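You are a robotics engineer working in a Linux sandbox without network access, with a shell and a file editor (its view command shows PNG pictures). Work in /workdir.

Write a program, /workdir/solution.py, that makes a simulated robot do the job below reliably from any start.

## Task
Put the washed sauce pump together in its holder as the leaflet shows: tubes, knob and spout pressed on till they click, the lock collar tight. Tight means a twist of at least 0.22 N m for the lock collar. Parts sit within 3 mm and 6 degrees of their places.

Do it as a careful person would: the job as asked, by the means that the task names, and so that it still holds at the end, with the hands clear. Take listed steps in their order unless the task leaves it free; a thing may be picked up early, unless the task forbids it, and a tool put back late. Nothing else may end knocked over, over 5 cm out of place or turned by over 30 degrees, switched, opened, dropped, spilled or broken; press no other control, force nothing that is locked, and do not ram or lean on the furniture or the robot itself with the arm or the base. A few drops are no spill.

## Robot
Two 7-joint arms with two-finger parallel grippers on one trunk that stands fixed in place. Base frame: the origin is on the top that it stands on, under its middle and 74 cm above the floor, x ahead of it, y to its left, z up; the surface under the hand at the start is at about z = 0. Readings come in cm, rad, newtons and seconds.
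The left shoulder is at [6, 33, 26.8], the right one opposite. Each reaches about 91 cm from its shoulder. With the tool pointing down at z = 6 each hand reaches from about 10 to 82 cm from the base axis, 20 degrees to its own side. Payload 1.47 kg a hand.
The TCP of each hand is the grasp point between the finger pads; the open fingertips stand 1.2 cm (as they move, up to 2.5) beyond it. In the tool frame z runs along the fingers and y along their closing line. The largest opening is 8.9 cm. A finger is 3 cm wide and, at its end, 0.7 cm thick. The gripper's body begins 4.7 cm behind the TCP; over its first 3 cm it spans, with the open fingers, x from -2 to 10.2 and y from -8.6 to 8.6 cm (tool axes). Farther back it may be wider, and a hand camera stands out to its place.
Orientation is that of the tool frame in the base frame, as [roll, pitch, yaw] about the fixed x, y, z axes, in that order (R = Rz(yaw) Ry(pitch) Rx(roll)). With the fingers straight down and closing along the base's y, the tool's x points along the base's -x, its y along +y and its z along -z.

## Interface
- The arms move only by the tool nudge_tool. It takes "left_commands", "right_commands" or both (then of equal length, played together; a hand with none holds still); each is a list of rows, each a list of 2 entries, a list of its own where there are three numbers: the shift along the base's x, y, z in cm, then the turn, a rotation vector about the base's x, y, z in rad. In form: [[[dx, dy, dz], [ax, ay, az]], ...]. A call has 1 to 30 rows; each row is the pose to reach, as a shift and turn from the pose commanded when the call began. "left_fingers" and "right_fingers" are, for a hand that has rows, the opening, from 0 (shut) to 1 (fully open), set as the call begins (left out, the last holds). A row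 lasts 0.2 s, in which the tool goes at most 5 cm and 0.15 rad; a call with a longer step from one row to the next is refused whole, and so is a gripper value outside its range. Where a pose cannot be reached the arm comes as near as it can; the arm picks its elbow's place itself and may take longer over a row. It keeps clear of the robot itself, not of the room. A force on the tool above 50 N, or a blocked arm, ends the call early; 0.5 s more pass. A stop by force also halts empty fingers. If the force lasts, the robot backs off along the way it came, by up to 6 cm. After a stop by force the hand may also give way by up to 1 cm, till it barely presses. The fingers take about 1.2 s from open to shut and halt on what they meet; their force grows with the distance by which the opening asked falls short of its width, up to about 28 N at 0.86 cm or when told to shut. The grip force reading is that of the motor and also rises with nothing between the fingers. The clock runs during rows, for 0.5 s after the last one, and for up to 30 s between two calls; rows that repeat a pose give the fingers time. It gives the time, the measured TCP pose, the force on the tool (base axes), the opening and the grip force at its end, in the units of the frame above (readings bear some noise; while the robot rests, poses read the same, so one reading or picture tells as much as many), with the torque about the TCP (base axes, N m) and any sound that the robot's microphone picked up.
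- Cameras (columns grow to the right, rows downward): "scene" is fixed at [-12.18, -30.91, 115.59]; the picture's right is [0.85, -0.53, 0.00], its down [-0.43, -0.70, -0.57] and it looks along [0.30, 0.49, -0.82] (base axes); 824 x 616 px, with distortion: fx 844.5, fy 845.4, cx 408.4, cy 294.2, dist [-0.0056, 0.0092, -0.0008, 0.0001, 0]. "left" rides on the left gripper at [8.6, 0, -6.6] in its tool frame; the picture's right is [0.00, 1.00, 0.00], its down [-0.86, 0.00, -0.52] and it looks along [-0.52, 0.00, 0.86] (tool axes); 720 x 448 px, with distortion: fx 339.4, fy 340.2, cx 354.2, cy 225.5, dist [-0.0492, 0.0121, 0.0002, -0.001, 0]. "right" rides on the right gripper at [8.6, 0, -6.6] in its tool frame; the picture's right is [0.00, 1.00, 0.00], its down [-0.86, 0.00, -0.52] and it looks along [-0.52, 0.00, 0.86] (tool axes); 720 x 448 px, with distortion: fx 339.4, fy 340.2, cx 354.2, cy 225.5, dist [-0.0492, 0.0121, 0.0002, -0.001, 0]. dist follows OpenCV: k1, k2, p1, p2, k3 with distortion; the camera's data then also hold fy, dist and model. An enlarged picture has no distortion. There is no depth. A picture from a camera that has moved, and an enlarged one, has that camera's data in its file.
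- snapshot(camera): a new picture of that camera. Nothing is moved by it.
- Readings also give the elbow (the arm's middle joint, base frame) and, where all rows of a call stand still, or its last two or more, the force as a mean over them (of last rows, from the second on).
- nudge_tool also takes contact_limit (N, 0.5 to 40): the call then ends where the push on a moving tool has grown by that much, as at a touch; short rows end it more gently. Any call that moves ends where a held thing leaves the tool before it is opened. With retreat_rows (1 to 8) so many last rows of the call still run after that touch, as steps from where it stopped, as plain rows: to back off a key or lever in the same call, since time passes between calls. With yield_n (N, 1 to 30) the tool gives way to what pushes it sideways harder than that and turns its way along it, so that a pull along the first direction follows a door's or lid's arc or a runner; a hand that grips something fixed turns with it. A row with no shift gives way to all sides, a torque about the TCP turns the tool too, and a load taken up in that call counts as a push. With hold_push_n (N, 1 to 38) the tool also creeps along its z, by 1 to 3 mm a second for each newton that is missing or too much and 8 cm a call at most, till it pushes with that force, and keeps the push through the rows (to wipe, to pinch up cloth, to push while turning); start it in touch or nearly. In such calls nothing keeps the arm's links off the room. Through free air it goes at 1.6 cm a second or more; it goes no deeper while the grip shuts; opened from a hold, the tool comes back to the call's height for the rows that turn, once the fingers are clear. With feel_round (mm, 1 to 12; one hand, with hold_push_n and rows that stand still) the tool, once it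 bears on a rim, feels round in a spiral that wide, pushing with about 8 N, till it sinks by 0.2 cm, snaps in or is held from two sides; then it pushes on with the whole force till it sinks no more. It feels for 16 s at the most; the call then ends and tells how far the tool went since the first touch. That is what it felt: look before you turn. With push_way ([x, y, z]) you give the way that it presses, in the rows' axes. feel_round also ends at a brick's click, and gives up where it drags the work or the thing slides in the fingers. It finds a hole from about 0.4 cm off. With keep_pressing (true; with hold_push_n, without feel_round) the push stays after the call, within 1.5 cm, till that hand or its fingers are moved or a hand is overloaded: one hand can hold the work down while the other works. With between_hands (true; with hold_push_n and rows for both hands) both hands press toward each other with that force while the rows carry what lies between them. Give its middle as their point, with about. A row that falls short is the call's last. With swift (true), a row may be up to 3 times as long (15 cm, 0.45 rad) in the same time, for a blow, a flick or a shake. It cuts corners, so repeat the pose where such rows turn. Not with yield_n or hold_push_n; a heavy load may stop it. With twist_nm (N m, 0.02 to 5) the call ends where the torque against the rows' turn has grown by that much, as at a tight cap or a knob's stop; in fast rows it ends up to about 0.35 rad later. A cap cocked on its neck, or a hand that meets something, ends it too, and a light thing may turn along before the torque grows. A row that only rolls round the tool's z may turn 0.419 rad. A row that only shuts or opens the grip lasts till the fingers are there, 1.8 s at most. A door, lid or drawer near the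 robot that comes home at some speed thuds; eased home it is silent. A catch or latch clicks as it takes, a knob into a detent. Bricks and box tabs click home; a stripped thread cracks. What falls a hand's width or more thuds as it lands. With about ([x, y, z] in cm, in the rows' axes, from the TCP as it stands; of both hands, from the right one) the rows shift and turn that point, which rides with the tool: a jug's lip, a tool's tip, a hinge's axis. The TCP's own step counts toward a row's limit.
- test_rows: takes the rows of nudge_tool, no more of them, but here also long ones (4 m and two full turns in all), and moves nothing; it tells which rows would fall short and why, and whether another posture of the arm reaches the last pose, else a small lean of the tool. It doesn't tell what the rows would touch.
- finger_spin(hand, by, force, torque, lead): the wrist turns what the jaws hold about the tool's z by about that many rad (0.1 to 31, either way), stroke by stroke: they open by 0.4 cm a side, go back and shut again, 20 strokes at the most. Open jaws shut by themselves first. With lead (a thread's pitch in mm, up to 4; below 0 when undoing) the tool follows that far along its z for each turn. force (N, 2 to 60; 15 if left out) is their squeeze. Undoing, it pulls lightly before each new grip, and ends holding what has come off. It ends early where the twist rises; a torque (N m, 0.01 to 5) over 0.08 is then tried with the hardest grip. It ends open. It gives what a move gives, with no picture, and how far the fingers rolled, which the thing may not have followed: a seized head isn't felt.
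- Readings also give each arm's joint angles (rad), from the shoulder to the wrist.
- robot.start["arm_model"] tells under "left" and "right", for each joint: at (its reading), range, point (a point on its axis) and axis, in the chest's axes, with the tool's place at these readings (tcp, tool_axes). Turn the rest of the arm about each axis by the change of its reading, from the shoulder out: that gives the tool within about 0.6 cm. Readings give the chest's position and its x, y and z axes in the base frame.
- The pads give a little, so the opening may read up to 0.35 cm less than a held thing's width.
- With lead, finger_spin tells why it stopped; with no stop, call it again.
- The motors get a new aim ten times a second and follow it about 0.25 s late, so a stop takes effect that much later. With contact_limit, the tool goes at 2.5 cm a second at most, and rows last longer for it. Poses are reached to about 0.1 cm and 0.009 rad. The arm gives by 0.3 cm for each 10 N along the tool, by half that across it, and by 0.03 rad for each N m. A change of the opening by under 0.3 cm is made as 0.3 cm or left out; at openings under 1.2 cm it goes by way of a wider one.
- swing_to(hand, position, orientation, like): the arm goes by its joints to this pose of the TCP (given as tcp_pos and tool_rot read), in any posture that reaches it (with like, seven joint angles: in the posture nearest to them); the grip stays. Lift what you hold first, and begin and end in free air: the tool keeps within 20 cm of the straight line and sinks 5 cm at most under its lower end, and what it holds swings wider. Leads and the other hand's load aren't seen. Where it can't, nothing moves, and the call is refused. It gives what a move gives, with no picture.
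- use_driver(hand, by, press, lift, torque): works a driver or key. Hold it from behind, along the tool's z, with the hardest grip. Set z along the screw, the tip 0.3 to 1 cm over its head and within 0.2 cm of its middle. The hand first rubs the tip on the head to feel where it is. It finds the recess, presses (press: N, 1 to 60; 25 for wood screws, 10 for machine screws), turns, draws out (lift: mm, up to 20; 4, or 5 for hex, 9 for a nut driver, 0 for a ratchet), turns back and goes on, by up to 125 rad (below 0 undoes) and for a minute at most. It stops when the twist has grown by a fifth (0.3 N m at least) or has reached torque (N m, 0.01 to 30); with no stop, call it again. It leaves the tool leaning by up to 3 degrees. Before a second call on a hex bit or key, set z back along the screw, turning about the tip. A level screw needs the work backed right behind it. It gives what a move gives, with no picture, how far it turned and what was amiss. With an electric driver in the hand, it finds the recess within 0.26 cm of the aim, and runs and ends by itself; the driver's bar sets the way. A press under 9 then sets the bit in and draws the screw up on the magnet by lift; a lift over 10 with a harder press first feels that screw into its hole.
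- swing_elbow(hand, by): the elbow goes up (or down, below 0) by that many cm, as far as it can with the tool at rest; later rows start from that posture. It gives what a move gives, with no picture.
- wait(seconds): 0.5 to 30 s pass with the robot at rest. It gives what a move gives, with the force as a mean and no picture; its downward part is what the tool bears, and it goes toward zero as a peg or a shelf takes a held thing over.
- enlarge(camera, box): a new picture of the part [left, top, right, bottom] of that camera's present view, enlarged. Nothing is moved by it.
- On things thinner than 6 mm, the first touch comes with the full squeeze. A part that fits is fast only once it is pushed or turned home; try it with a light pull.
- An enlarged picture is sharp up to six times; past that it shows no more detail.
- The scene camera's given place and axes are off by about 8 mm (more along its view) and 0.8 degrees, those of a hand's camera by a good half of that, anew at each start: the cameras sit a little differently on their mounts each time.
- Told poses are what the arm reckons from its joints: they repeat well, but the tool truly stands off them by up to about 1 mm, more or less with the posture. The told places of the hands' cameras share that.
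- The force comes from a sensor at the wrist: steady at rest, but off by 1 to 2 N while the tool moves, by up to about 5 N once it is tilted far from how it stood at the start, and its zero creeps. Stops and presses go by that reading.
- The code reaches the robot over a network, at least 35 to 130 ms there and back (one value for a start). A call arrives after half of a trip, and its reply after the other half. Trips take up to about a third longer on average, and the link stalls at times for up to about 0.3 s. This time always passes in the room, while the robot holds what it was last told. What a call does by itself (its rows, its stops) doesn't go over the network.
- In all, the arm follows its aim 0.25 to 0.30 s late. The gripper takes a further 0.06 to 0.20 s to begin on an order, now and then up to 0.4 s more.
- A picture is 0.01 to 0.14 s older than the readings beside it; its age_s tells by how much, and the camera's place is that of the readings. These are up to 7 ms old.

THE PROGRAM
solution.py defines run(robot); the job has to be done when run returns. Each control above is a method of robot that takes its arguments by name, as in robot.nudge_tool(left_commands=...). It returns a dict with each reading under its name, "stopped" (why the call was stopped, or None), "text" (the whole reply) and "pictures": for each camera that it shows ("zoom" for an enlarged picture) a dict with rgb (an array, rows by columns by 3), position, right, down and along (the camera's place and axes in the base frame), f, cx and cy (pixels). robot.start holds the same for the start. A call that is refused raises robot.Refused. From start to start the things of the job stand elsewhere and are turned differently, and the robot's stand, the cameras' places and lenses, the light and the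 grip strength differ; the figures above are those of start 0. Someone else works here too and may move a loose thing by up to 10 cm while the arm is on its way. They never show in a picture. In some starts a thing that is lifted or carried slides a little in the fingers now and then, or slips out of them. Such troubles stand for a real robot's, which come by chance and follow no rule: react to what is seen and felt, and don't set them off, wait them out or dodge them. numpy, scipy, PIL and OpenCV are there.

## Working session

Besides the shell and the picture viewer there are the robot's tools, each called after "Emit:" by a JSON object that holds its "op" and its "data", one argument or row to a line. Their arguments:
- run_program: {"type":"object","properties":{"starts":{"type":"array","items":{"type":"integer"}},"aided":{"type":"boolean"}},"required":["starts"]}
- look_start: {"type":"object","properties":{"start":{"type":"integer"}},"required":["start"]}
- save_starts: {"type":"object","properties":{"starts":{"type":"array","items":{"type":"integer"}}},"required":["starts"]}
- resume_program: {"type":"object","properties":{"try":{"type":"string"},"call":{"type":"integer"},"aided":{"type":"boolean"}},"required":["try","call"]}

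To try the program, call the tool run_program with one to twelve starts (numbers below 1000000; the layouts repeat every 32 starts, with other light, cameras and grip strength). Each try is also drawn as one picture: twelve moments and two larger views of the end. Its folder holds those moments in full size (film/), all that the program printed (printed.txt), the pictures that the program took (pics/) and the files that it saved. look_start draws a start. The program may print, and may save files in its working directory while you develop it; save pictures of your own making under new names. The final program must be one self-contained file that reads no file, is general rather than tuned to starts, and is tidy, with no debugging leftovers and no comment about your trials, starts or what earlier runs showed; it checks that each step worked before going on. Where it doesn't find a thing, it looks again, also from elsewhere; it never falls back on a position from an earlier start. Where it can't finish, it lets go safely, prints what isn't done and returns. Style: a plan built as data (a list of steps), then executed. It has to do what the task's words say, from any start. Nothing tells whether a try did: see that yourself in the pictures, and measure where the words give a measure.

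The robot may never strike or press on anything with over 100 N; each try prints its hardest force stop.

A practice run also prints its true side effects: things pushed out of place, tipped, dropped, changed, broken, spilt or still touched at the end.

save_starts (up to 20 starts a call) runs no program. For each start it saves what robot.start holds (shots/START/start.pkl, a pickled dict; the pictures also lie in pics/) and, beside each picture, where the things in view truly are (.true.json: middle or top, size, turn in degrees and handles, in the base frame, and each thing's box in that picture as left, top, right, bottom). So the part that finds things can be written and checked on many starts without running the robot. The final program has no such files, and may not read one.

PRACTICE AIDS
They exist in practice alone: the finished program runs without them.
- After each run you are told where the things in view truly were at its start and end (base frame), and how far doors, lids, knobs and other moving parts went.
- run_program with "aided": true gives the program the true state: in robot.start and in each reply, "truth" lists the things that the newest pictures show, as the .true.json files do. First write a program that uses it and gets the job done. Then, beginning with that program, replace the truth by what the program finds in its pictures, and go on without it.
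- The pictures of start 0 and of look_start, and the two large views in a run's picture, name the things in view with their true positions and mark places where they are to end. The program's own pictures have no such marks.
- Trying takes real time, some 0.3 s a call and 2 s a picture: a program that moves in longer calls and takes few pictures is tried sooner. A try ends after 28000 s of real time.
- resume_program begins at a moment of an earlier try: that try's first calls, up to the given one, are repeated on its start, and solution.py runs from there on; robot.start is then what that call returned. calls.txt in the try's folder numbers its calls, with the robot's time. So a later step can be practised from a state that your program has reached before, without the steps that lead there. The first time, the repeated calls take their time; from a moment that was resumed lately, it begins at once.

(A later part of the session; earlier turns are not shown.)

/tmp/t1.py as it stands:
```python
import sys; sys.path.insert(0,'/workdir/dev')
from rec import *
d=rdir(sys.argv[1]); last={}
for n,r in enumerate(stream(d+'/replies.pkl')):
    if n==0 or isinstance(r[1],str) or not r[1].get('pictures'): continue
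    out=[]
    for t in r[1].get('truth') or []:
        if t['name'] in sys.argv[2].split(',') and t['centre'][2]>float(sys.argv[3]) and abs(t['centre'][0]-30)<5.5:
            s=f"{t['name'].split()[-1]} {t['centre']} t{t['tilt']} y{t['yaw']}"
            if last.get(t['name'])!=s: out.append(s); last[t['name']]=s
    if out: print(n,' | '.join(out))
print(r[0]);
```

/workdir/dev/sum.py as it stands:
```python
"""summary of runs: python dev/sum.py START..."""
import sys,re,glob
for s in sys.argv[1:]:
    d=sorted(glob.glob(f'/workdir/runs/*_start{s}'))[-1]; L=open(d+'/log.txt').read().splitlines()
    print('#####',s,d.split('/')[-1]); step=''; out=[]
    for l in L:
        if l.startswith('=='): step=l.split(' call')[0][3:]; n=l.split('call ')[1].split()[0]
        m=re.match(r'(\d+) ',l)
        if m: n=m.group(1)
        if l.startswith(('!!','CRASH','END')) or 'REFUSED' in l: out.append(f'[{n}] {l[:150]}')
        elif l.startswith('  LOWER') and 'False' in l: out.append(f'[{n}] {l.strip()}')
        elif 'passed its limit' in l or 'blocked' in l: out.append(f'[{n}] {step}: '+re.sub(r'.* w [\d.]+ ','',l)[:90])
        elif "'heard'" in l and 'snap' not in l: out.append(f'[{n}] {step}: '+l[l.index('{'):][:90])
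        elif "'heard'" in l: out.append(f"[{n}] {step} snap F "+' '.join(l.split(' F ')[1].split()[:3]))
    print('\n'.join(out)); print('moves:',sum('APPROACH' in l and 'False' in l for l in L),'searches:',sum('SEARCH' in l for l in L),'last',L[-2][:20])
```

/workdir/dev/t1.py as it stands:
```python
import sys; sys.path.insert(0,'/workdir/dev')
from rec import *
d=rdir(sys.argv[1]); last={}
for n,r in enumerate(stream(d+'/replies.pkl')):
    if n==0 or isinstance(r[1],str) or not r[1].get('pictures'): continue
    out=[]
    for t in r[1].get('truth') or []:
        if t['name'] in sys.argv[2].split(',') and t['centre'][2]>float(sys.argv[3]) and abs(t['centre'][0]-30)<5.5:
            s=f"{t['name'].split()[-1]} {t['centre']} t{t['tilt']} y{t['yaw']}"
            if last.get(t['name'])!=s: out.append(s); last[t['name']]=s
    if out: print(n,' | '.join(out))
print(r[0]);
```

```bash
cd /workdir; python dev/sum.py 169; grep -n "" runs/020_start169/log.txt | sed -n 1,60p | cut -c1-220
```

```text
##### 169 020_start169
[178] !! lay_ready spring: the spring left the fingers
[319] !! press_on barrel: the barrel left the fingers
[426] LOWER barrel False height 1.37 held [30.15 33.32] trim [ 0.05 -0.18  0.  ]
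[439] LOWER barrel False height 1.36 held [30.17 33.43] trim [-0.02 -0.05  0.  ]
[457] press_on barrel snap F -0.2 0.3 11.7
[497] press_on tube snap F -2.4 1.9 23.3
[608] LOWER cover False height 1.52 held [30.07 31.61] trim [-0.07  0.45  0.  ]
[672] LOWER collar False height 5.93 held [30.23 33.18] trim [0.02 0.02 0.  ]
[872] !! screw_on collar: it is not seen on its place
[995] !! screw_on collar: the collar is not where it was
[1110] !! screw_on collar: the collar was not found
[1222] !! screw_on collar: the collar was not found
[1334] !! screw_on collar: the collar was not found
[1446] !! screw_on collar: the collar was not found
[1558] !! screw_on collar: the collar was not found
[1670] !! screw_on collar: the collar was not found
[1671] !! not done: collar, ring 1, ring 2, knob, spout
[1671] END cpu 235
moves: 8 searches: 29 last !! not done: collar,
1:== survey the table call 0 cpu 1
2:1 snapshot camera=scene
3:2 snapshot camera=left
4:3 snapshot camera=right
5:5 t4 nur 6  p 36.22 -3.87 29.99 r 3.14 0.002 3.141 F 0.0 -0.3 0.1 M 0.04 0.01 -0.01 w 8.87  
6:6 t7 swr 0  p 11.92 -65.97 30.03 r 3.136 0.0 -0.004 F -0.2 -0.2 -0.2 M 0.04 -0.03 0.0 w 8.87  
7:8 t9 nur 5  p 12.03 -65.99 38.04 r 3.136 0.0 -0.002 F -0.1 0.0 -0.2 M 0.0 -0.02 0.0 w 8.87  
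8:10 t11 nul 8  p 46.09 59.93 31.01 r -3.14 -0.007 -3.109 F 0.5 0.4 -0.1 M -0.05 0.07 0.0 w 8.87  
9:12 snapshot camera=left
10:14 t15 nul 8  p 26.91 53.08 30.96 r 3.141 -0.002 -3.108 F 0.3 0.2 0.0 M -0.03 0.05 0.0 w 8.87  
11:16 snapshot camera=left
12:17 test left left hand would fall short: row 13, 14, 15, 16, 17, 18, 19 (row 13: the arm would meet the robot's body; short by 0.2 cm and 1.257 rad; another posture of the arm reaches the last pose)
13:19 t18 nul 3  p 26.93 53.1 30.04 r 3.141 -0.002 -3.108 F 0.1 0.3 0.0 M -0.03 0.01 0.01 w 8.87  
14:20 t24 swl 0  p 34.88 30.37 30.0 r -3.138 -0.004 -2.793 F 0.4 -0.1 0.1 M 0.01 0.07 0.0 w 8.87  
15:22 t25 nul 3  p 34.83 30.34 31.0 r -3.138 -0.002 -2.791 F -0.1 0.0 -0.3 M 0.0 0.0 -0.01 w 8.87  
16:24 snapshot camera=left
17:26 t29 nul 9  p 26.29 11.14 30.98 r 3.138 -0.003 -3.11 F 0.1 0.1 -0.2 M 0.0 0.02 0.0 w 8.87  
18:28 snapshot camera=left
19:30 t32 nul 9  p 48.02 3.95 30.98 r -3.142 0.0 -3.108 F 0.0 0.1 0.2 M -0.01 0.01 -0.01 w 8.87  
20:32 snapshot camera=left
21:34 t38 nul 15  p 34.36 21.42 31.01 r -3.137 0.0 -1.539 F 0.2 0.2 0.0 M -0.02 0.03 -0.01 w 8.87  
22:36 snapshot camera=left
23:38 t40 nul 3  p 34.38 21.46 29.98 r -3.138 0.0 -1.539 F 0.0 0.2 0.0 M -0.04 0.01 0.0 w 8.87  
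24:39 t43 swl 0  p 42.96 12.99 29.95 r -3.14 0.005 0.035 F 0.2 0.0 -0.2 M 0.01 0.04 0.0 w 8.87  
25:41 t44 nul 3  p 45.12 11.85 30.96 r -3.14 0.005 0.033 F 0.1 0.5 -0.1 M -0.07 0.03 0.0 w 8.87  
26:43 snapshot camera=left
27:45 t48 nul 9  p 24.86 11.01 30.99 r 3.141 0.002 0.034 F 0.3 0.1 -0.2 M -0.01 0.04 -0.01 w 8.87  
28:47 snapshot camera=left
29:49 t52 nul 12  p 44.39 31.88 30.99 r 3.141 0.004 0.034 F -0.1 0.3 -0.1 M -0.05 -0.01 0.0 w 8.87  
30:51 snapshot camera=left
31:53 t55 nul 3  p 44.42 31.84 29.98 r 3.141 0.002 0.034 F -0.2 0.2 0.1 M -0.03 -0.03 0.0 w 8.87  
32:54 t57 swl 0  p 26.04 53.94 30.02 r 3.135 -0.005 0.033 F 0.1 0.0 0.0 M 0.0 0.02 0.01 w 8.87  
33:56 t58 nul 3  p 26.01 53.89 31.01 r 3.14 0.002 0.033 F 0.0 0.3 -0.1 M -0.03 0.01 0.0 w 8.87  
34:58 snapshot camera=left
35:60 t63 nul 8  p 43.68 51.86 31.0 r 3.14 0.002 0.033 F -0.2 0.2 0.2 M -0.03 -0.03 -0.01 w 8.87  
36:62 snapshot camera=left
37:64 t68 nul 15  p 33.45 49.46 30.99 r -3.14 -0.001 1.604 F -0.4 0.1 0.3 M -0.02 -0.06 0.0 w 8.87  
38:66 snapshot camera=left
39:  CALIB True 12 [30.11 31.47  0.  ] [ 0.24 -0.01 -1.29] 1
40:  SEARCH cover 0.77 [41.01 27.18  1.55] lean 0.2 err [ 0.11 -0.02 -0.05] tilt 0
41:  SEARCH knob 0.76 [27.74 12.51  1.45] lean 0.0 err [ 0.14  0.01 -0.05] tilt 0
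42:  SEARCH spout 0.63 [32.81  3.15  1.55] lean 0.0 err [ 0.21 -0.05 -0.05] tilt 0
43:  SEARCH plunger 0.63 [38.46 38.15  5.  ] lean 0.0 err [ 0.06 -0.05  0.  ] tilt 0
44:  SEARCH barrel 0.58 [22.13 35.26  2.05] lean 87.0 err [ 0.13 -0.04  0.05] tilt 87
45:  SEARCH ring 0.76 [38.91 17.15  0.6 ] lean 0.0 err [ 0.11 -0.05  0.  ] tilt 0
46:  SEARCH ring 0.74 [23.63 25.54  0.6 ] lean 0.0 err [ 0.13 -0.06  0.  ] tilt 0
47:  SEARCH ball 0.87 [45.92 38.87  0.65] lean 0.0 err [ 0.12 -0.03 -0.05] tilt 0
48:  SEARCH ball 0.75 [18.67 28.49  0.65] lean 0.0 err [ 0.17 -0.01 -0.05] tilt 0
49:  SEARCH collar 0.65 [10.45 14.08  0.85] lean 0.0 err [ 0.25 -0.02 -0.05] tilt 0
50:  SEARCH spring 0.65 [17.67 51.71  2.25] lean 0.0 err [ 0.17 -0.09 -0.05] tilt 0
51:== clear_foot the foot call 66 cpu 42
52:== drop_in ball 1 call 66 cpu 42
53:67 t101 nul 1 fingers=0.28 p 33.44 49.47 30.98 r -3.14 -0.001 1.604 F -0.1 0.4 0.1 M -0.05 -0.02 0.01 w 2.48  
54:68 test left left hand would fall short: row 14, 15, 16 (row 14: joint 2, 7 at its end (1 is at the shoulder); short by 0.3 cm and 0.541 rad; another posture of the arm reaches the last pose)
55:70 t103 nul 3  p 33.4 49.44 30.02 r -3.14 -0.001 1.604 F -0.2 0.3 0.1 M -0.04 -0.02 0.02 w 2.48  
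56:71 t106 swl 0  p 45.91 38.91 30.04 r -3.14 0.0 -1.573 F -0.3 0.2 0.0 M -0.02 -0.04 0.01 w 2.48  
57:73 t109 nul 9  p 45.94 38.87 9.17 r -3.14 0.0 -1.571 F -0.6 0.1 -0.2 M -0.03 -0.09 0.01 w 2.48  
58:  APPROACH ball True w 1.3 open 2.5 tilt 0
59:75 enlarge camera=left box=[259, 159, 439, 271]
60:  fit ball q 0.80 moved [-0.01  0.06 -0.13] [-0.1 -0.   0. ] at [45.91 38.93  0.52] lean 0.1 err [ 0.11  0.03 -0.18] tilt 0
```

```bash
cd /workdir; awk '/^== press_on barrel/{f=1} f{print} /^== press_on tube/{exit}' runs/020_start169/log.txt | grep -v "^  SEARCH\|snapshot\|shown" | awk '{n=$1+0; if (n>335 && n<395) next; print}' | cut -c1-190
```

```text
== press_on barrel call 303 cpu 77
304 t421 nul 2  p 43.48 67.54 14.59 r 3.14 0.297 1.045 F 0.1 0.0 -0.2 M 0.02 0.05 0.0 w 4.19  
305 t422 nul 1 fingers=0.63 p 43.49 67.58 14.46 r 3.14 0.297 1.045 F -0.2 0.1 -0.5 M -0.01 0.02 0.02 w 5.6  
307 t429 nul 30  p 31.34 8.12 16.5 r -3.11 0.044 0.194 F 0.1 -0.2 -0.3 M 0.03 0.03 0.0 w 5.6  
308 t431 nul 6  p 20.4 4.3 16.95 r 3.134 0.0 0.005 F -0.2 -0.5 0.0 M 0.08 -0.03 0.01 w 5.6  
  APPROACH barrel True w 3.6 open 5.6 tilt 0
310 enlarge camera=left box=[219, 120, 476, 280]
  fit barrel q 0.64 moved [-0.    0.02 -0.2 ] [ 0.  -0.2 -0.2] at [20.43  4.29  4.75] lean 0.2 err [ 0.13 -0.11 -0.25] tilt 0
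  fit barrel q 0.56 moved [0.09 0.01 0.  ] [ 0.  -0.   0.1] at [20.52  4.3   4.95] lean 0.0 err [ 0.22 -0.1  -0.05] tilt 0
311 t434 nul 2 limit=4 p 20.44 4.23 12.91 r 3.134 0.002 0.005 F -0.3 -0.1 0.1 M 0.03 -0.03 0.01 w 5.6  
312 t435 nul 1  p 20.54 4.3 12.9 r 3.134 0.002 0.005 F -0.6 -0.2 -0.2 M 0.04 -0.09 0.01 w 5.6  
313 t437 nul 7 limit=4 p 20.46 4.27 10.44 r 3.134 0.0 0.005 F -0.4 -0.1 0.0 M 0.02 -0.05 0.01 w 5.6  
314 t439 nul 1 fingers=0.29 p 20.45 4.28 10.45 r 3.135 0.002 -0.003 F -0.4 -0.1 0.1 M 0.06 -0.04 0.0 w 3.6  
316 enlarge camera=left box=[148, 149, 544, 395]
  fit barrel q 0.49 moved [-0.22  0.03 -0.01] [ 0.3  0.1 -0.3] at [20.53  4.21  4.9 ] lean 0.2 err [ 0.23 -0.09 -0.1 ] tilt 1
317 t441 nul 1  p 20.51 4.26 13.03 r 3.133 0.0 -0.003 F -0.4 -0.2 0.3 M 0.02 -0.05 0.01 w 3.56  
319 t441 nul 16  p 20.52 4.27 12.99 r 3.135 0.0 -0.003 F -0.3 -0.1 -0.1 M 0.02 -0.04 0.0 w 2.59 row 1: the held thing left the tool 
!! press_on barrel: the barrel left the fingers
== press_on barrel call 319 cpu 77
320 t442 nul 1  p 20.52 4.36 15.99 r 3.133 0.0 -0.003 F 0.0 -0.2 0.2 M 0.03 0.01 0.0 w 2.59  
321 t444 nul 4  p 20.48 4.37 29.48 r 3.133 0.0 -0.003 F -0.3 -0.1 -0.1 M 0.03 -0.02 0.0 w 2.59  
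322 t445 nul 1 fingers=1.0 p 20.49 4.34 29.48 r 3.133 0.0 -0.003 F -0.5 0.1 0.1 M -0.01 -0.05 0.01 w 8.87  
324 t451 nul 27  p 46.05 59.51 30.99 r 3.138 0.005 3.141 F -0.3 -0.2 0.0 M 0.04 -0.04 0.01 w 8.87  
328 t455 nul 9  p 26.62 53.33 30.99 r 3.138 0.0 3.141 F -0.2 -0.1 0.1 M 0.03 -0.02 0.01 w 8.87  
332 t458 nul 3  p 26.58 53.36 29.97 r 3.14 -0.002 3.141 F -0.4 -0.1 0.1 M 0.02 -0.06 0.0 w 8.87  
333 t465 swl 0  p 34.92 30.65 30.02 r -3.14 -0.004 -2.78 F 0.3 0.1 -0.1 M -0.01 0.06 0.01 w 8.87  
335 t466 nul 3  p 34.89 30.68 31.0 r -3.14 -0.002 -2.779 F -0.3 -0.3 -0.1 M 0.05 -0.04 0.0 w 8.87  
  APPROACH barrel False w 3.6 open 5.4 tilt 27
  fit barrel q 0.59 moved [-0.13 -0.02 -0.22] [ 0.6  0.8 -0.6] at [21.83 -5.78  1.87] lean 87.7 err [ 0.03  0.02 -0.13] tilt 87
  fit barrel q 0.52 moved [ 0.15 -0.11  0.  ] [ 0.   0.  -0.6] at [21.98 -5.89  2.05] lean 87.0 err [ 0.18 -0.09  0.05] tilt 87
395 enlarge camera=left box=[75, 58, 607, 388]
  fit barrel q 0.83 moved [-0.02 -0.   -0.26] [0.2 0.7 0.1] at [27.53 -0.23  6.23] lean 0.7 err [ 0.03 -0.03 -0.17] tilt 1
396 t544 nul 1  p 29.3 -0.37 4.87 r -3.135 -1.04 3.067 F -0.5 -0.3 -2.2 M 0.0 0.08 0.01 w 3.53  
397 t547 nul 10 limit=2.5 p 29.26 -0.35 3.49 r -3.136 -1.04 3.067 F -0.5 -0.3 -1.0 M 0.03 0.14 -0.01 w 3.53 row 9: touch 
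398 t548 nul 1 fingers=0.58 p 29.26 -0.35 3.48 r -3.136 -1.04 3.067 F -0.5 -0.6 -1.1 M 0.03 0.15 -0.03 w 5.08  
399 t549 nul 3  p 32.77 -0.51 8.0 r -3.136 -1.04 3.068 F -0.7 -0.4 -1.2 M 0.01 0.15 -0.02 w 5.08  
401 enlarge camera=left box=[171, 111, 517, 326]
  fit barrel q 0.58 moved [-0.03 -0.06 -0.23] [ 0.2 -0.2  0.1] at [27.49 -0.27  4.72] lean 0.3 err [-0.01  0.03 -0.28] tilt 0
  fit barrel q 0.48 moved [0.06 0.   0.  ] [ 0.   0.  -0.1] at [27.55 -0.27  4.95] lean 0.0 err [ 0.05  0.03 -0.05] tilt 0
402 t552 nul 2  p 32.69 -0.49 14.48 r -3.138 -1.038 3.068 F -0.3 -0.5 -1.3 M 0.04 0.19 -0.02 w 5.08  
403 t553 nul 1 fingers=0.63 p 32.68 -0.49 14.5 r -3.136 -1.038 3.068 F -0.4 -0.5 -1.2 M 0.03 0.17 -0.02 w 5.6  
405 t557 nul 20  p 27.51 -0.23 16.92 r 3.14 0.002 -1.311 F -0.2 -0.1 -0.1 M 0.02 -0.02 0.01 w 5.6  
  APPROACH barrel True w 3.6 open 5.6 tilt 0
407 enlarge camera=left box=[218, 120, 477, 280]
  fit barrel q 0.53 moved [-0.02  0.1  -0.36] [-0.5 -0.3 -0. ] at [27.53 -0.17  4.59] lean 0.5 err [ 0.03  0.13 -0.41] tilt 0
  fit barrel q 0.51 moved [ 0.04 -0.1   0.  ] [-0. -0. -0.] at [27.57 -0.27  4.95] lean 0.0 err [ 0.07  0.03 -0.05] tilt 0
408 t561 nul 2 limit=4 p 27.53 -0.25 12.94 r 3.138 0.002 -1.311 F -0.2 -0.2 0.1 M 0.04 -0.01 0.01 w 5.6  
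409 t563 nul 7 limit=4 p 27.55 -0.21 10.45 r 3.138 0.002 -1.311 F -0.2 -0.1 0.2 M 0.02 -0.01 0.02 w 5.6  
410 t564 nul 1 fingers=0.29 p 27.55 -0.21 10.45 r 3.138 0.002 -1.311 F -0.4 -0.2 0.0 M 0.04 -0.03 0.01 w 3.56  
412 enlarge camera=left box=[147, 148, 544, 395]
  fit barrel q 0.58 moved [-0.03  0.09 -0.01] [0.1 0.1 0.2] at [27.65 -0.34  4.9 ] lean 0.2 err [ 0.15 -0.04 -0.1 ] tilt 0
413 t566 nul 1  p 27.55 -0.25 12.9 r 3.138 0.002 -1.313 F -0.8 -0.1 -0.9 M 0.01 -0.1 0.0 w 3.56  
415 t570 nul 16  p 30.02 34.94 17.53 r -3.14 0.003 -1.578 F -0.5 0.0 -1.0 M 0.0 -0.06 0.0 w 3.56  
417 enlarge camera=left box=[110, 102, 584, 397]
  fit barrel q 0.78 moved [ 0.    0.07 -0.07] [0.4 0.  0. ] at [30.17 34.85 11.91] lean 0.5 err [ 0.07 -0.05 -0.19] tilt 0
  fit foot q 0.74 moved [ 0.05  0.01 -0.  ] [-0. -0.  0.] at [30.12 31.44  2.25] lean 0.0 err [ 0.12 -0.06 -0.05] tilt 0
418 t573 nul 2  p 30.1 33.45 17.42 r 3.14 -0.002 -1.578 F -0.6 0.8 -1.3 M -0.11 -0.07 0.0 w 3.56  
  LINEUP barrel [0. 0. 0.] held [30.06 33.55  6.88] targets [30.12 33.44] load y 0.02
419 t574 nul 4 limit=3 p 30.11 33.45 16.57 r 3.138 -0.004 -1.578 F -0.1 0.2 -1.6 M -0.03 0.01 0.01 w 3.56  
420 t575 nul 4 limit=3 p 30.15 33.4 15.68 r 3.138 -0.004 -1.578 F -0.2 0.0 -1.1 M 0.02 -0.02 0.0 w 3.56  
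421 t577 nul 3 limit=3 p 30.19 33.41 15.12 r 3.138 -0.004 -1.578 F -0.3 0.1 -1.2 M -0.01 -0.05 0.0 w 3.56  
422 t578 nul 12 limit=3 p 30.19 33.3 14.52 r 3.138 -0.004 -1.578 F -0.5 -0.1 0.3 M -0.03 0.06 0.02 w 3.56 row 5: touch 
423 t579 nul 3  p 30.21 33.3 14.52 r 3.136 -0.004 -1.576 F -0.8 -0.2 2.3 M -0.02 0.11 0.03 w 3.56  
424 t581 nul 3  p 30.21 33.23 14.52 r 3.138 -0.002 -1.576 F -1.1 0.3 4.0 M 0.04 0.12 0.02 w 3.56  
425 t582 nul 3  p 30.21 33.27 14.52 r 3.138 -0.004 -1.576 F -1.5 -1.1 6.2 M -0.03 0.16 0.02 w 3.56  
426 t583 nul 3  p 30.19 33.22 14.51 r 3.14 -0.002 -1.576 F -1.4 -0.8 7.9 M 0.04 0.13 0.02 w 3.56  
  LOWER barrel False height 1.37 held [30.15 33.32] trim [ 0.05 -0.18  0.  ]
427 t584 nul 3  p 30.1 34.93 17.61 r -3.135 -0.009 -1.569 F -0.1 0.1 -1.4 M -0.01 0.0 0.0 w 3.56  
429 enlarge camera=left box=[111, 105, 579, 395]
  fit barrel q 0.80 moved [-0.    0.05 -0.02] [0.5 0.1 0. ] at [30.23 34.85 11.98] lean 0.4 err [ 0.13 -0.05 -0.22] tilt 0
  fit foot q 0.76 moved [-0.01  0.01 -0.  ] [-0. -0. -0.] at [30.1  31.45  2.25] lean 0.0 err [ 0.1  -0.05 -0.05] tilt 0
430 t586 nul 2  p 30.09 33.37 17.51 r -3.133 -0.017 -1.569 F 0.1 -0.1 -1.3 M 0.01 0.02 0.0 w 3.56  
  LINEUP barrel [0. 0. 0.] held [30.15 33.41  6.96] targets [30.11 33.45] load y 0.03
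431 t588 nul 4 limit=3 p 30.1 33.39 16.57 r -3.133 -0.017 -1.569 F -0.3 0.3 -1.2 M -0.03 -0.04 0.01 w 3.56  
432 t589 nul 4 limit=3 p 30.03 33.41 15.78 r -3.133 -0.017 -1.569 F -0.1 0.0 -1.3 M 0.01 -0.01 0.01 w 3.56  
433 t590 nul 3 limit=3 p 30.08 33.43 15.09 r -3.133 -0.017 -1.569 F 0.2 -0.1 -1.5 M 0.01 0.04 0.0 w 3.56  
434 t592 nul 11 limit=3 p 30.09 33.43 14.53 r -3.133 -0.017 -1.569 F -0.4 -0.3 0.4 M 0.01 0.03 0.01 w 3.56 row 4: touch 
435 t593 nul 3  p 30.11 33.42 14.53 r -3.135 -0.017 -1.569 F -0.9 -0.5 2.6 M 0.03 0.09 0.02 w 3.56  
436 t594 nul 3  p 30.06 33.4 14.53 r -3.131 -0.016 -1.569 F 0.1 0.0 3.4 M 0.06 0.05 0.01 w 3.56  
437 t595 nul 3  p 30.08 33.44 14.53 r -3.133 -0.019 -1.569 F -0.6 -1.3 5.9 M -0.04 0.17 0.03 w 3.56  
438 t597 nul 3  p 30.09 33.41 14.53 r -3.133 -0.016 -1.569 F -1.1 -0.8 7.6 M 0.04 0.15 0.03 w 3.56  
439 t598 nul 3  p 30.11 33.38 14.51 r -3.133 -0.016 -1.567 F -1.7 -1.0 9.6 M 0.07 0.16 0.05 w 3.56  
  LOWER barrel False height 1.36 held [30.17 33.43] trim [-0.02 -0.05  0.  ]
440 t599 nul 3  p 30.1 34.91 17.68 r -3.138 -0.012 -1.569 F -0.6 0.1 -1.2 M -0.01 -0.08 0.0 w 3.56  
442 enlarge camera=left box=[111, 106, 579, 397]
  fit barrel q 0.81 moved [-0.01  0.02  0.01] [0.2 0.1 0. ] at [30.19 34.79 11.98] lean 0.3 err [ 0.09 -0.01 -0.22] tilt 0
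  fit foot q 0.74 moved [ 0.01 -0.02 -0.  ] [-0. -0. -0.] at [30.11 31.42  2.25] lean 0.0 err [ 0.11 -0.08 -0.05] tilt 0
443 t601 nul 2  p 30.0 33.41 17.41 r -3.14 -0.012 -1.569 F 0.1 0.0 -1.3 M 0.01 0.02 0.01 w 3.56  
  LINEUP barrel [0.  0.1 0. ] held [29.97 33.54  6.86] targets [30.12 33.52] load y 0.04
444 t603 nul 4 limit=3 p 30.08 33.39 16.56 r -3.14 -0.012 -1.569 F -0.3 0.1 -1.2 M 0.0 -0.03 0.01 w 3.56  
445 t604 nul 4 limit=3 p 30.09 33.47 15.75 r -3.14 -0.012 -1.569 F 0.0 0.0 -1.1 M 0.02 0.01 0.01 w 3.56  
446 t605 nul 3 limit=3 p 30.13 33.39 15.08 r -3.14 -0.012 -1.569 F -0.2 0.1 -1.2 M 0.0 -0.02 0.01 w 3.56  
447 t607 nul 11 limit=3 p 30.1 33.4 14.33 r -3.14 -0.014 -1.569 F -0.1 0.3 -1.7 M -0.02 0.0 0.01 w 3.56 row 5: touch 
  LOWER barrel True height 1.18 held [30.07 33.51] trim [0.08 0.05 0.  ]
448 t608 nul 3  p 30.09 33.41 14.15 r 3.14 -0.014 -1.569 F -1.6 0.4 -1.3 M 0.04 0.1 0.01 w 3.56  
449 t609 nul 3  p 30.11 33.41 14.04 r 3.14 -0.014 -1.569 F -1.3 0.2 1.8 M 0.0 0.1 0.01 w 3.56  
450 t610 nul 3  p 30.08 33.42 13.94 r -3.141 -0.014 -1.569 F -1.6 0.2 3.1 M -0.03 0.14 0.01 w 3.56  
451 t612 nul 3  p 30.07 33.43 13.8 r -3.139 -0.017 -1.569 F -1.4 -0.5 3.0 M -0.11 0.04 0.01 w 3.56  
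452 t613 nul 3  p 30.02 33.41 13.6 r -3.136 -0.014 -1.569 F -0.7 0.2 4.2 M 0.02 -0.01 0.01 w 3.56  
453 t614 nul 3  p 30.05 33.4 13.56 r -3.136 -0.014 -1.569 F -1.1 0.5 6.6 M 0.03 0.06 0.01 w 3.56  
454 t615 nul 3  p 30.03 33.43 13.51 r -3.135 -0.016 -1.569 F -1.0 -0.5 9.3 M -0.01 0.09 0.01 w 3.56  
455 t616 nul 3  p 30.04 33.45 13.42 r -3.136 -0.017 -1.569 F -1.7 -0.4 12.0 M -0.08 0.16 0.02 w 3.56  
456 t618 nul 3  p 30.03 33.41 13.35 r -3.133 -0.016 -1.569 F -1.2 0.1 14.8 M 0.03 0.16 0.0 w 3.56  
457 t619 nul 3  p 29.95 33.43 13.06 r -3.129 -0.015 -1.569 F -0.2 0.3 11.7 M 0.0 0.0 0.01 w 3.56  {'heard': 'snap'}
458 t620 nul 1  p 29.97 33.43 13.06 r -3.133 -0.016 -1.567 F 1.0 0.4 -2.3 M -0.02 -0.19 0.06 w 3.56  
459 t621 nul 1 fingers=0.53 p 29.97 33.43 13.06 r -3.133 -0.016 -1.567 F -0.2 0.3 0.1 M -0.03 -0.02 0.01 w 4.81  
460 t622 nul 1  p 30.0 33.4 16.49 r -3.136 -0.017 -1.574 F 0.6 -0.1 0.3 M 0.01 0.07 0.0 w 4.81  
462 enlarge camera=left box=[196, 138, 501, 328]
  fit barrel q 0.60 moved [ 0.08 -0.08 -0.  ] [ 0.5 -0.4 -0. ] at [30.1  33.44  7.55] lean 0.7 err [ 0.1   0.04 -0.05] tilt 1
== press_on tube call 462 cpu 93
```

```bash
cd /workdir; python dev/t1.py 169 "valve foot,pump barrel,outlet tube,pump cover,lock collar,plunger" 0.5 2>&1 | cut -c1-330 | head -60
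```

```text
12 foot [30.0, 31.5, 2.3] t0 y-90.0
276 collar [27.2, 66.5, 2.4] t0 y138.0
282 collar [27.4, 66.3, 0.9] t0 y138.0
395 barrel [27.5, -0.2, 6.4] t1 y-53.0
401 barrel [27.5, -0.3, 5.0] t0 y-53.0
417 barrel [30.1, 34.9, 12.1] t0 y-68.0
429 barrel [30.1, 34.9, 12.2] t0 y-68.0
442 barrel [30.1, 34.8, 12.2] t0 y-68.0
462 barrel [30.0, 33.4, 7.6] t1 y-69.0
477 tube [27.2, 28.3, 13.1] t0 y-150.0
502 barrel [30.0, 33.4, 7.6] t1 y-68.0 | tube [30.0, 28.4, 8.6] t0 y-149.0 | foot [30.0, 31.4, 2.3] t0 y-90.0
551 plunger [30.1, 33.4, 20.5] t0 y7.0
560 plunger [30.1, 33.2, 13.6] t0 y7.0 | barrel [30.0, 33.3, 7.6] t2 y-68.0
582 cover [30.1, 36.3, 21.0] t0 y-90.0
611 plunger [30.1, 33.3, 13.6] t0 y7.0 | cover [30.1, 36.2, 20.8] t4 y-90.0 | barrel [30.1, 33.4, 7.6] t0 y-68.0 | tube [30.0, 28.4, 8.6] t0 y-150.0
648 plunger [30.1, 33.4, 13.6] t0 y7.0 | cover [30.1, 31.5, 10.9] t1 y-90.0 | barrel [30.1, 33.5, 7.6] t1 y-68.0 | tube [30.1, 28.4, 8.6] t0 y-150.0 | foot [30.1, 31.4, 2.3] t0 y-90.0
657 collar [27.3, 66.2, 0.9] t0 y138.0
662 collar [30.1, 34.4, 21.7] t0 y45.0
675 cover [30.1, 31.5, 10.9] t0 y-90.0 | barrel [30.1, 33.4, 7.6] t1 y-68.0 | collar [30.1, 34.3, 22.2] t1 y45.0
865 plunger [30.7, 33.3, 13.6] t3 y4.0 | cover [30.4, 31.3, 11.0] t5 y-99.0 | barrel [30.3, 33.4, 7.7] t5 y-77.0 | tube [29.9, 28.4, 8.6] t0 y-150.0 | collar [30.7, 33.3, 12.3] t5 y29.0 | foot [29.9, 31.4, 2.3] t0 y-90.0
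nudge_tool
```

```bash
cd /workdir; awk '/^== screw_on collar/{f=1} f{print} /not seen on its place/{exit}' runs/020_start169/log.txt | grep -v "^  SEARCH\|snapshot" | sed -e 's/ r [-0-9.]* [-0-9.]* / y /' | awk '{n=$1+0; if (n>700 && n<800 && n%6) next; print}' | cut -c1-150
```

```text
== screw_on collar call 648 cpu 98
650 t860 nul 18  p 27.51 66.27 9.35 y 0.001 F 0.2 -0.1 -0.1 M 0.0 0.03 0.01 w 6.84  
  APPROACH collar True w 4.7 open 6.7 tilt 0
652 enlarge camera=left box=[242, 148, 455, 280]
  fit collar q 0.75 moved [ 0.01 -0.   -0.03] [ 1.3 -0.3  0.6] at [27.5  66.19  0.82] lean 1.3 err [ 0.1  -0.11 -0.08] tilt 0
  fit collar q 0.73 moved [ 0.01 -0.01 -0.  ] [ 0.   0.  -0.2] at [27.51 66.18  0.85] lean 0.0 err [ 0.11 -0.12 -0.05] tilt 0
  shown collar 0.69 sight 0.58 views 1
653 t863 nul 2 limit=4 p 27.51 66.19 5.25 y 0.008 F 0.4 -0.3 0.2 M 0.03 0.07 0.02 w 6.84  
654 t865 nul 7 limit=4 p 27.51 66.17 2.75 y 0.008 F 0.3 0.0 0.0 M -0.02 0.06 0.01 w 6.84  
655 t868 nul 1 fingers=0.42 p 27.52 66.18 2.85 y 0.009 F 0.0 0.1 0.3 M -0.04 0.01 0.01 w 4.55  
657 enlarge camera=left box=[199, 206, 494, 389]
  fit collar q 0.77 moved [-0.23 -0.03 -0.  ] [ 0.  -0.2 -0. ] at [27.48 66.09  0.82] lean 0.4 err [ 0.18 -0.11 -0.08] tilt 0
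658 t870 nul 1  p 27.55 66.18 5.31 y 0.009 F 0.4 0.3 -0.3 M -0.05 0.07 0.01 w 4.55  
660 t873 nul 15  p 30.07 34.17 24.17 y -1.567 F 0.1 0.0 -0.6 M -0.01 0.05 0.01 w 4.52  
662 enlarge camera=left box=[129, 120, 566, 392]
  fit collar q 0.73 moved [ 0.02 -0.01 -0.47] [-0.5 -0.  -0.1] at [30.14 34.3  21.65] lean 0.6 err [ 0.04 -0.1  -0.05] tilt 0
  fit plunger q 0.60 moved [-0.01  0.03 -0.  ] [ 0.3 -0.1  0. ] at [30.14 33.15 13.6 ] lean 0.3 err [ 0.04 -0.25 -0.  ] tilt 0
  fit barrel q 0.59 moved [0.01 0.   0.  ] [ 0. -0.  0.] at [30.14 33.35  7.55] lean 1.0 err [ 0.04 -0.15 -0.05] tilt 1
663 t876 nul 2  p 30.12 32.84 23.44 y -1.566 F 0.2 0.2 -0.4 M -0.04 0.04 0.01 w 4.52  
  LINEUP collar [0. 0. 0.] held [30.12 33.07 20.12] targets [30.14 33.13] [30.15 33.26] load y 0.01
664 t877 nul 4 limit=3 p 30.12 32.86 22.53 y -1.566 F 0.5 -0.1 -0.6 M 0.01 0.1 0.02 w 4.52  
665 t878 nul 4 limit=3 p 30.13 32.89 21.69 y -1.566 F 0.1 -0.1 -0.7 M 0.01 0.04 0.01 w 4.52  
666 t880 nul 3 limit=3 p 30.16 32.88 21.06 y -1.566 F -0.1 0.2 -0.6 M -0.04 -0.01 0.01 w 4.52  
667 t881 nul 14 limit=3 p 30.19 32.95 20.65 y -1.566 F 0.3 -0.2 0.0 M 0.01 0.07 0.01 w 4.52 row 4: touch 
668 t882 nul 3  p 30.16 32.84 20.67 y -1.566 F 0.2 0.4 2.3 M 0.04 0.06 0.0 w 4.52  
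669 t884 nul 3  p 30.25 32.94 20.65 y -1.566 F -0.4 -0.1 4.4 M 0.05 0.05 0.0 w 4.52  
670 t885 nul 3  p 30.2 32.93 20.65 y -1.566 F -0.5 -0.1 6.0 M 0.07 0.04 0.0 w 4.52  
671 t886 nul 3  p 30.23 32.96 20.65 y -1.566 F -0.5 -0.2 7.5 M 0.04 0.07 0.01 w 4.52  
672 t887 nul 3  p 30.21 32.94 20.65 y -1.566 F -0.7 -0.2 10.8 M 0.11 0.07 0.01 w 4.52  
  LOWER collar False height 5.93 held [30.23 33.18] trim [0.02 0.02 0.  ]
673 t888 nul 3  p 30.11 34.15 24.62 y -1.571 F 0.5 -0.3 -0.8 M 0.03 0.09 0.01 w 4.52  
675 enlarge camera=left box=[135, 118, 559, 381]
  fit collar q 0.74 moved [ 0.01 -0.   -0.  ] [-0.2 -0.  -0.1] at [30.2  34.21 22.12] lean 0.2 err [ 0.1  -0.09 -0.08] tilt 1
  fit plunger q 0.74 moved [0.05 0.16 0.  ] [-0.5  0.1 -0. ] at [30.19 33.31 13.6 ] lean 0.2 err [ 0.09 -0.09 -0.  ] tilt 0
  fit barrel q 0.67 moved [0.04 0.09 0.  ] [-0.5  0.1  0. ] at [30.18 33.44  7.55] lean 0.6 err [ 0.08  0.04 -0.05] tilt 1
676 t891 nul 2  p 30.18 32.96 23.47 y -1.571 F 0.7 -0.4 -0.7 M 0.05 0.11 0.01 w 4.52  
  LINEUP collar [0. 0. 0.] held [30.17 33.25 20.16] targets [30.19 33.32] [30.2  33.39] load y 0.0
677 t892 nul 4 limit=3 p 30.17 33.02 22.51 y -1.571 F 0.2 -0.2 -0.5 M 0.02 0.04 0.02 w 4.52  
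678 t893 nul 4 limit=3 p 30.18 33.02 21.74 y -1.571 F 0.4 -0.1 -1.0 M 0.02 0.09 0.01 w 4.52  
679 t894 nul 3 limit=3 p 30.18 33.01 21.09 y -1.571 F 0.3 -0.1 -0.5 M 0.0 0.06 0.01 w 4.52  
680 t898 nul 14 limit=3 p 30.21 33.05 17.74 y -1.571 F 0.0 -0.1 -0.9 M 0.01 0.01 0.01 w 4.52  
681 t899 nul 4 limit=3 p 30.18 33.02 16.91 y -1.571 F 0.2 0.0 -1.0 M 0.0 0.05 0.02 w 4.52  
682 t900 nul 3 limit=3 p 30.21 33.14 16.31 y -1.571 F 0.3 0.0 -0.8 M 0.01 0.05 0.0 w 4.52  
683 t902 nul 10 limit=3 p 30.23 33.12 15.67 y -1.571 F -0.5 0.4 -0.3 M 0.01 0.07 0.02 w 4.52 row 5: touch 
684 t903 nul 3  p 30.23 33.12 15.66 y -1.571 F -0.9 0.0 2.5 M 0.08 0.11 0.02 w 4.52  
685 t904 nul 3  p 30.15 33.14 15.46 y -1.571 F -0.1 0.2 -1.1 M 0.0 0.08 0.01 w 4.52  
686 t906 nul 3  p 30.14 33.13 15.35 y -1.571 F 0.2 0.1 -0.6 M -0.01 0.03 0.01 w 4.52  
  LOWER collar True height 0.64 held [30.13 33.42] trim [0.04 0.02 0.  ]
687 t907 nul 3  p 30.12 33.14 15.22 y -1.571 F -0.2 -0.4 -0.4 M -0.02 0.08 0.02 w 4.52  
688 t908 nul 3  p 30.13 33.14 15.22 y -1.571 F -0.9 -0.1 2.5 M 0.0 0.13 0.01 w 4.52  
689 t912 nul 15 nm=0.13 p 29.97 33.24 15.17 y -2.471 F -0.6 0.7 2.9 M 0.0 0.1 0.05 w 4.52  
690 t913 nul 1 fingers=0.6 p 29.95 33.26 15.05 y -2.471 F 0.2 -0.1 -0.1 M 0.0 0.04 0.01 w 5.27  
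691 t916 nul 14  p 30.07 33.4 15.15 y -0.67 F 0.3 0.1 -0.2 M -0.02 0.07 0.01 w 5.27  
692 t917 nul 1  p 30.09 33.4 14.36 y -0.674 F 0.1 -0.4 -0.4 M 0.04 0.02 0.01 w 5.27  
693 t918 nul 1 fingers=0.42 p 30.08 33.4 14.36 y -0.674 F -0.3 0.0 0.1 M -0.01 0.06 0.01 w 4.68  
694 t925 nul 30 nm=0.13 p 30.14 33.42 14.3 y -2.477 F -0.6 -0.2 2.6 M 0.01 0.08 0.04 w 4.68  
695 t926 nul 1 fingers=0.62 p 30.11 33.43 14.17 y -2.477 F 0.5 -0.2 -0.2 M 0.01 0.07 0.01 w 5.53  
696 t930 nul 14  p 30.09 33.43 14.32 y -0.674 F 0.4 -0.2 -0.7 M 0.02 0.06 0.0 w 5.53  
697 t931 nul 1 fingers=0.42 p 30.09 33.43 14.32 y -0.676 F 0.2 -0.1 -0.3 M 0.0 0.05 0.01 w 4.61  
698 t938 nul 30 nm=0.13 p 30.1 33.45 14.29 y -2.473 F -0.9 -0.2 2.5 M 0.01 0.12 0.03 w 4.61  
699 t939 nul 1 fingers=0.62 p 30.12 33.42 14.19 y -2.473 F 0.3 0.2 -0.2 M -0.05 0.06 0.01 w 5.56  
700 t942 nul 14  p 30.12 33.41 14.3 y -0.675 F 0.3 -0.2 -0.3 M 0.0 0.05 0.01 w 5.56  
702 t950 nul 30 nm=0.13 p 30.1 33.4 14.24 y -2.471 F -0.1 0.3 -0.6 M -0.03 0.03 0.02 w 4.68  
708 t967 nul 14  p 30.09 33.44 14.32 y -0.675 F 0.0 -0.4 -0.5 M 0.05 0.01 0.01 w 5.47  
714 t988 nul 30 nm=0.13 p 30.1 33.43 14.27 y -2.473 F -2.3 0.5 3.4 M 0.11 0.19 0.04 w 4.68  
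720 t1006 nul 14  p 30.1 33.41 14.32 y -0.67 F 0.3 0.1 -0.3 M -0.02 0.06 0.01 w 5.53  
726 t1027 nul 30 nm=0.13 p 30.08 33.41 14.26 y -2.477 F 0.9 0.3 -0.5 M -0.01 0.05 0.03 w 4.55  
732 t1043 nul 3  p 30.1 33.45 14.26 y -2.436 F 0.6 -0.4 -0.4 M 0.04 0.08 0.15 w 4.68  
738 t1050 nul 3  p 30.11 33.46 14.25 y -2.486 F 0.7 -0.3 -0.4 M 0.04 0.09 0.25 w 4.68  
744 t1057 nul 3  p 30.12 33.49 14.26 y -2.525 F 0.9 -0.7 -0.2 M 0.07 0.09 0.32 w 4.68  
750 t1064 nul 3  p 30.12 33.48 14.26 y -2.581 F 1.0 0.0 0.0 M 0.12 0.15 0.21 w 4.68  
756 t1072 nul 3  p 30.13 33.48 14.26 y -2.63 F 0.4 -0.7 -0.1 M 0.06 0.07 0.19 w 4.64  
762 t1081 nul 16  p 30.08 33.39 14.32 y -0.665 F 0.6 -0.5 0.0 M 0.06 0.06 0.02 w 5.56  
768 t1088 nul 3  p 30.13 33.45 14.3 y -0.702 F 2.1 2.6 -0.6 M 0.27 -0.06 0.19 w 4.55  
774 t1096 nul 3  p 30.16 33.46 14.28 y -0.745 F 2.8 2.4 -0.2 M 0.08 0.03 0.14 w 4.61  
780 t1103 nul 3  p 30.2 33.49 14.3 y -0.798 F 3.9 4.3 -0.6 M 0.16 -0.07 0.24 w 4.64  
786 t1110 nul 3  p 30.22 33.51 14.28 y -0.838 F 2.2 2.9 -0.7 M 0.18 -0.1 0.17 w 4.68  
792 t1117 nul 3  p 30.25 33.48 14.32 y -0.889 F 3.2 4.8 -0.3 M 0.21 -0.13 0.18 w 4.68  
798 t1125 nul 3  p 30.19 33.49 14.33 y -0.679 F 1.5 2.6 -0.5 M 0.1 0.03 0.12 w 4.61  
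800 t1128 nul 3  p 30.19 33.51 14.33 y -0.696 F 1.7 3.7 -0.3 M 0.16 0.0 0.11 w 4.61  
801 t1129 nul 3  p 30.19 33.51 14.33 y -0.701 F 1.5 3.3 -0.5 M 0.05 0.0 0.12 w 4.61  
802 t1130 nul 3  p 30.21 33.5 14.34 y -0.712 F 0.7 4.2 1.4 M 0.0 0.07 0.12 w 4.55  
803 t1132 nul 1 fingers=0.62 p 30.2 33.53 14.31 y -0.712 F 0.3 -0.4 -0.2 M 0.05 0.04 0.02 w 5.53  
804 t1133 nul 1  p 30.13 33.43 14.32 y -0.669 F 0.4 -0.5 -0.4 M 0.08 0.06 0.02 w 5.53  
805 t1134 nul 1 fingers=0.42 p 30.21 33.51 14.35 y -0.666 F 1.8 3.1 -0.2 M 0.09 0.03 0.03 w 4.61  
806 t1135 nul 30 nm=0.13 p 30.25 33.53 14.34 y -0.731 F 0.1 1.6 -0.3 M 0.09 0.03 -0.12 w 4.55 row 3: the torque grew by the amount asked 
807 t1136 nul 3  p 30.25 33.53 14.34 y -0.731 F 0.3 -0.2 0.0 M 0.07 0.06 0.01 w 4.55  
808 t1138 nul 3  p 30.25 33.54 14.34 y -0.735 F 0.5 -0.2 0.0 M 0.03 0.08 0.18 w 4.55  
809 t1139 nul 3  p 30.25 33.54 14.34 y -0.747 F 0.3 -0.2 -0.7 M 0.03 0.04 0.2 w 4.55  
810 t1140 nul 3  p 30.25 33.55 14.34 y -0.751 F 0.6 -0.5 -0.6 M 0.06 0.07 0.26 w 4.55  
811 t1141 nul 3  p 30.28 33.57 14.33 y -0.765 F 2.0 0.7 -0.3 M 0.01 0.06 0.16 w 4.55  
812 t1142 nul 3  p 30.26 33.56 14.32 y -0.768 F 2.1 2.8 -0.3 M 0.12 0.04 0.22 w 4.55  
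813 t1144 nul 3  p 30.26 33.56 14.32 y -0.779 F 2.7 2.8 -0.4 M 0.12 -0.03 0.23 w 4.61  
814 t1145 nul 3  p 30.28 33.56 14.31 y -0.78 F 2.2 2.5 -0.2 M 0.18 -0.22 0.22 w 4.61  
815 t1146 nul 3  p 30.3 33.58 14.31 y -0.792 F 2.8 2.9 -0.4 M 0.16 -0.09 0.23 w 4.61  
816 t1147 nul 3  p 30.31 33.57 14.3 y -0.803 F 2.3 2.4 -0.4 M 0.21 -0.13 0.22 w 4.61  
817 t1148 nul 3  p 30.31 33.57 14.3 y -0.803 F 2.3 2.5 -0.3 M 0.2 -0.11 0.19 w 4.61  
818 t1149 nul 3  p 30.33 33.59 14.3 y -0.813 F 2.8 2.9 -0.2 M 0.16 -0.06 0.22 w 4.61  
819 t1151 nul 3  p 30.32 33.6 14.3 y -0.825 F 2.3 3.2 -0.4 M 0.07 -0.02 0.26 w 4.64  
820 t1152 nul 3  p 30.32 33.6 14.32 y -0.827 F 3.0 2.7 -0.4 M 0.18 -0.13 0.24 w 4.64  
821 t1153 nul 3  p 30.32 33.6 14.32 y -0.836 F 2.2 3.3 -0.4 M 0.1 -0.06 0.26 w 4.64  
822 t1154 nul 3  p 30.34 33.62 14.31 y -0.845 F 3.1 3.2 -0.4 M 0.19 -0.1 0.23 w 4.64  
823 t1155 nul 3  p 30.34 33.54 14.35 y -0.855 F 3.5 3.8 -0.3 M 0.18 -0.06 0.28 w 4.64  
824 t1157 nul 3  p 30.29 33.6 14.35 y -0.865 F 3.5 3.2 -0.4 M 0.15 -0.12 0.24 w 4.64  
825 t1158 nul 3  p 30.33 33.6 14.35 y -0.875 F 3.2 3.9 -0.3 M 0.16 -0.14 0.28 w 4.64  
826 t1159 nul 3  p 30.33 33.6 14.35 y -0.876 F 3.3 3.9 -0.5 M 0.18 -0.15 0.23 w 4.64  
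827 t1160 nul 3  p 30.33 33.59 14.35 y -0.887 F 2.4 3.5 -0.4 M 0.09 -0.03 0.25 w 4.68  
828 t1161 nul 3  p 30.36 33.6 14.35 y -0.897 F 2.8 3.7 -0.6 M 0.17 -0.12 0.26 w 4.68  
829 t1162 nul 3  p 30.3 33.58 14.38 y -0.906 F 2.9 3.0 -0.4 M 0.11 0.01 0.2 w 4.68  
830 t1164 nul 3  p 30.31 33.6 14.37 y -0.911 F 2.8 3.7 -0.5 M 0.21 -0.1 0.22 w 4.68  
831 t1165 nul 3  p 30.34 33.62 14.36 y -0.92 F 3.2 3.9 -0.4 M 0.11 -0.08 0.26 w 4.68  
832 t1166 nul 3  p 30.32 33.6 14.38 y -0.928 F 2.9 3.4 -0.4 M 0.19 -0.06 0.23 w 4.68  
833 t1167 nul 3  p 30.33 33.58 14.4 y -0.934 F 2.5 3.8 -0.3 M 0.14 -0.11 0.28 w 4.68  
834 t1168 nul 3  p 30.34 33.61 14.39 y -0.942 F 2.8 3.6 -0.4 M 0.13 -0.09 0.29 w 4.72  
835 t1170 nul 3  p 30.37 33.57 14.4 y -0.953 F 2.9 4.1 0.2 M 0.15 -0.13 0.22 w 4.72  
836 t1171 nul 3  p 30.32 33.63 14.38 y -0.958 F 2.3 4.3 0.5 M 0.02 0.05 0.34 w 4.72  
837 t1173 nul 1 fingers=0.62 p 30.3 33.76 14.32 y -0.958 F 0.3 -0.5 -0.3 M 0.07 0.04 0.01 w 5.53  
838 t1174 nul 3  p 30.11 33.37 14.31 y -0.669 F -0.2 -0.3 -0.7 M 0.04 -0.04 0.02 w 5.53  
839 t1176 nul 1 fingers=0.42 p 30.22 33.54 14.45 y -0.665 F 2.8 4.6 0.3 M 0.11 -0.04 0.07 w 4.68  
840 t1177 nul 3  p 30.22 33.54 14.45 y -0.668 F 3.5 4.4 -0.5 M 0.25 -0.04 0.2 w 4.68  
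841 t1178 nul 3  p 30.24 33.53 14.45 y -0.677 F 2.5 4.8 0.0 M 0.22 -0.02 0.2 w 4.68  
842 t1179 nul 3  p 30.23 33.54 14.47 y -0.687 F 3.5 3.9 0.1 M 0.2 -0.08 0.22 w 4.64  
843 t1181 nul 3  p 30.23 33.51 14.48 y -0.689 F 1.9 4.3 0.7 M 0.11 0.03 0.18 w 4.64  
844 t1182 nul 3  p 30.23 33.54 14.47 y -0.698 F 3.4 4.6 1.2 M 0.14 -0.01 0.23 w 4.64  
845 t1183 nul 3  p 30.19 33.54 14.48 y -0.71 F 2.5 3.5 0.5 M 0.13 -0.04 0.17 w 4.64  
846 t1184 nul 3  p 30.23 33.54 14.47 y -0.722 F 2.2 5.0 2.0 M 0.12 0.02 0.13 w 4.64  
847 t1186 nul 3  p 30.18 33.54 14.47 y -0.728 F 3.1 3.7 0.3 M 0.04 0.04 0.16 w 4.61  
848 t1187 nul 3  p 30.24 33.52 14.47 y -0.735 F 2.0 5.4 2.1 M 0.14 -0.01 0.1 w 4.61  
849 t1188 nul 3  p 30.18 33.53 14.48 y -0.738 F 2.6 3.4 0.5 M 0.09 -0.02 0.14 w 4.61  
850 t1189 nul 3  p 30.21 33.5 14.48 y -0.752 F 2.0 4.5 2.4 M -0.02 0.11 0.09 w 4.61  
851 t1190 nul 3  p 30.21 33.52 14.48 y -0.759 F 2.4 5.3 0.8 M 0.19 0.06 0.15 w 4.61  
852 t1192 nul 3  p 30.21 33.5 14.5 y -0.768 F 2.0 4.2 1.2 M 0.14 0.09 0.28 w 4.55  
853 t1193 nul 3  p 30.21 33.5 14.5 y -0.768 F 1.6 4.3 1.2 M 0.16 0.06 0.17 w 4.55  
854 t1194 nul 3  p 30.22 33.55 14.47 y -0.775 F 2.1 4.5 0.6 M 0.2 0.01 0.29 w 4.55  
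855 t1195 nul 3  p 30.22 33.57 14.46 y -0.785 F 3.1 5.1 1.3 M 0.14 -0.06 0.31 w 4.55  
856 t1196 nul 3  p 30.25 33.53 14.48 y -0.79 F 2.1 4.4 0.9 M 0.06 -0.05 0.35 w 4.55  
857 t1198 nul 3  p 30.25 33.58 14.45 y -0.798 F 2.9 4.8 1.4 M 0.23 -0.09 0.3 w 4.55  
858 t1199 nul 3  p 30.24 33.57 14.47 y -0.808 F 3.4 4.3 -0.1 M 0.26 -0.12 0.33 w 4.55  
859 t1200 nul 3  p 30.25 33.57 14.46 y -0.815 F 3.5 3.9 -0.4 M 0.17 -0.21 0.29 w 4.61  
860 t1201 nul 3  p 30.25 33.58 14.46 y -0.822 F 3.5 3.7 -0.2 M 0.18 -0.22 0.31 w 4.61  
861 t1202 nul 3  p 30.25 33.53 14.5 y -0.833 F 3.2 5.4 0.7 M 0.24 -0.15 0.4 w 4.61  
862 t1204 nul 1 fingers=0.62 p 30.27 33.63 14.47 y -0.832 F 0.2 -0.6 -0.3 M 0.09 0.02 0.01 w 5.53  
863 t1206 nul 3  p 30.05 33.45 22.58 y -0.845 F 0.1 -0.7 -0.5 M 0.1 0.01 0.01 w 5.53  
865 enlarge camera=left box=[248, 136, 447, 260]
  fit collar q 0.27 moved [ 0.25  0.06 -0.  ] [ 0.  0. -0.] at [30.42 33.48 12.25] lean 0.0 err [-0.28  0.18 -0.05] tilt 5
  shown collar 0.24 sight 0.49 views 1
866 t1209 nul 7  p 30.1 33.44 24.11 y 0.056 F -0.1 -0.7 -0.3 M 0.1 -0.02 0.01 w 5.53  
868 enlarge camera=left box=[255, 125, 443, 242]
  fit collar q 0.27 moved [ 0.16 -0.15 -0.  ] [ 0.  0. -0.] at [30.33 33.27 12.25] lean 0.0 err [-0.37 -0.03 -0.05] tilt 5
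  shown collar 0.25 sight 0.50 views 1
869 t1214 nul 14  p 30.13 33.39 25.64 y -1.75 F -0.1 -0.6 -0.5 M 0.09 -0.03 0.01 w 5.53  
871 enlarge camera=left box=[256, 122, 436, 234]
  fit collar q 0.15 moved [ 0.07 -0.01  0.  ] [-0. -0. -0.] at [30.24 33.41 12.25] lean 0.0 err [-0.46  0.11 -0.05] tilt 5
  shown collar 0.14 sight 0.51 views 1
872 t1216 nul 1  p 30.06 33.4 27.15 y -1.747 F 0.4 -0.7 -0.4 M 0.11 0.06 0.0 w 5.53  
!! screw_on collar: it is not seen on its place
```

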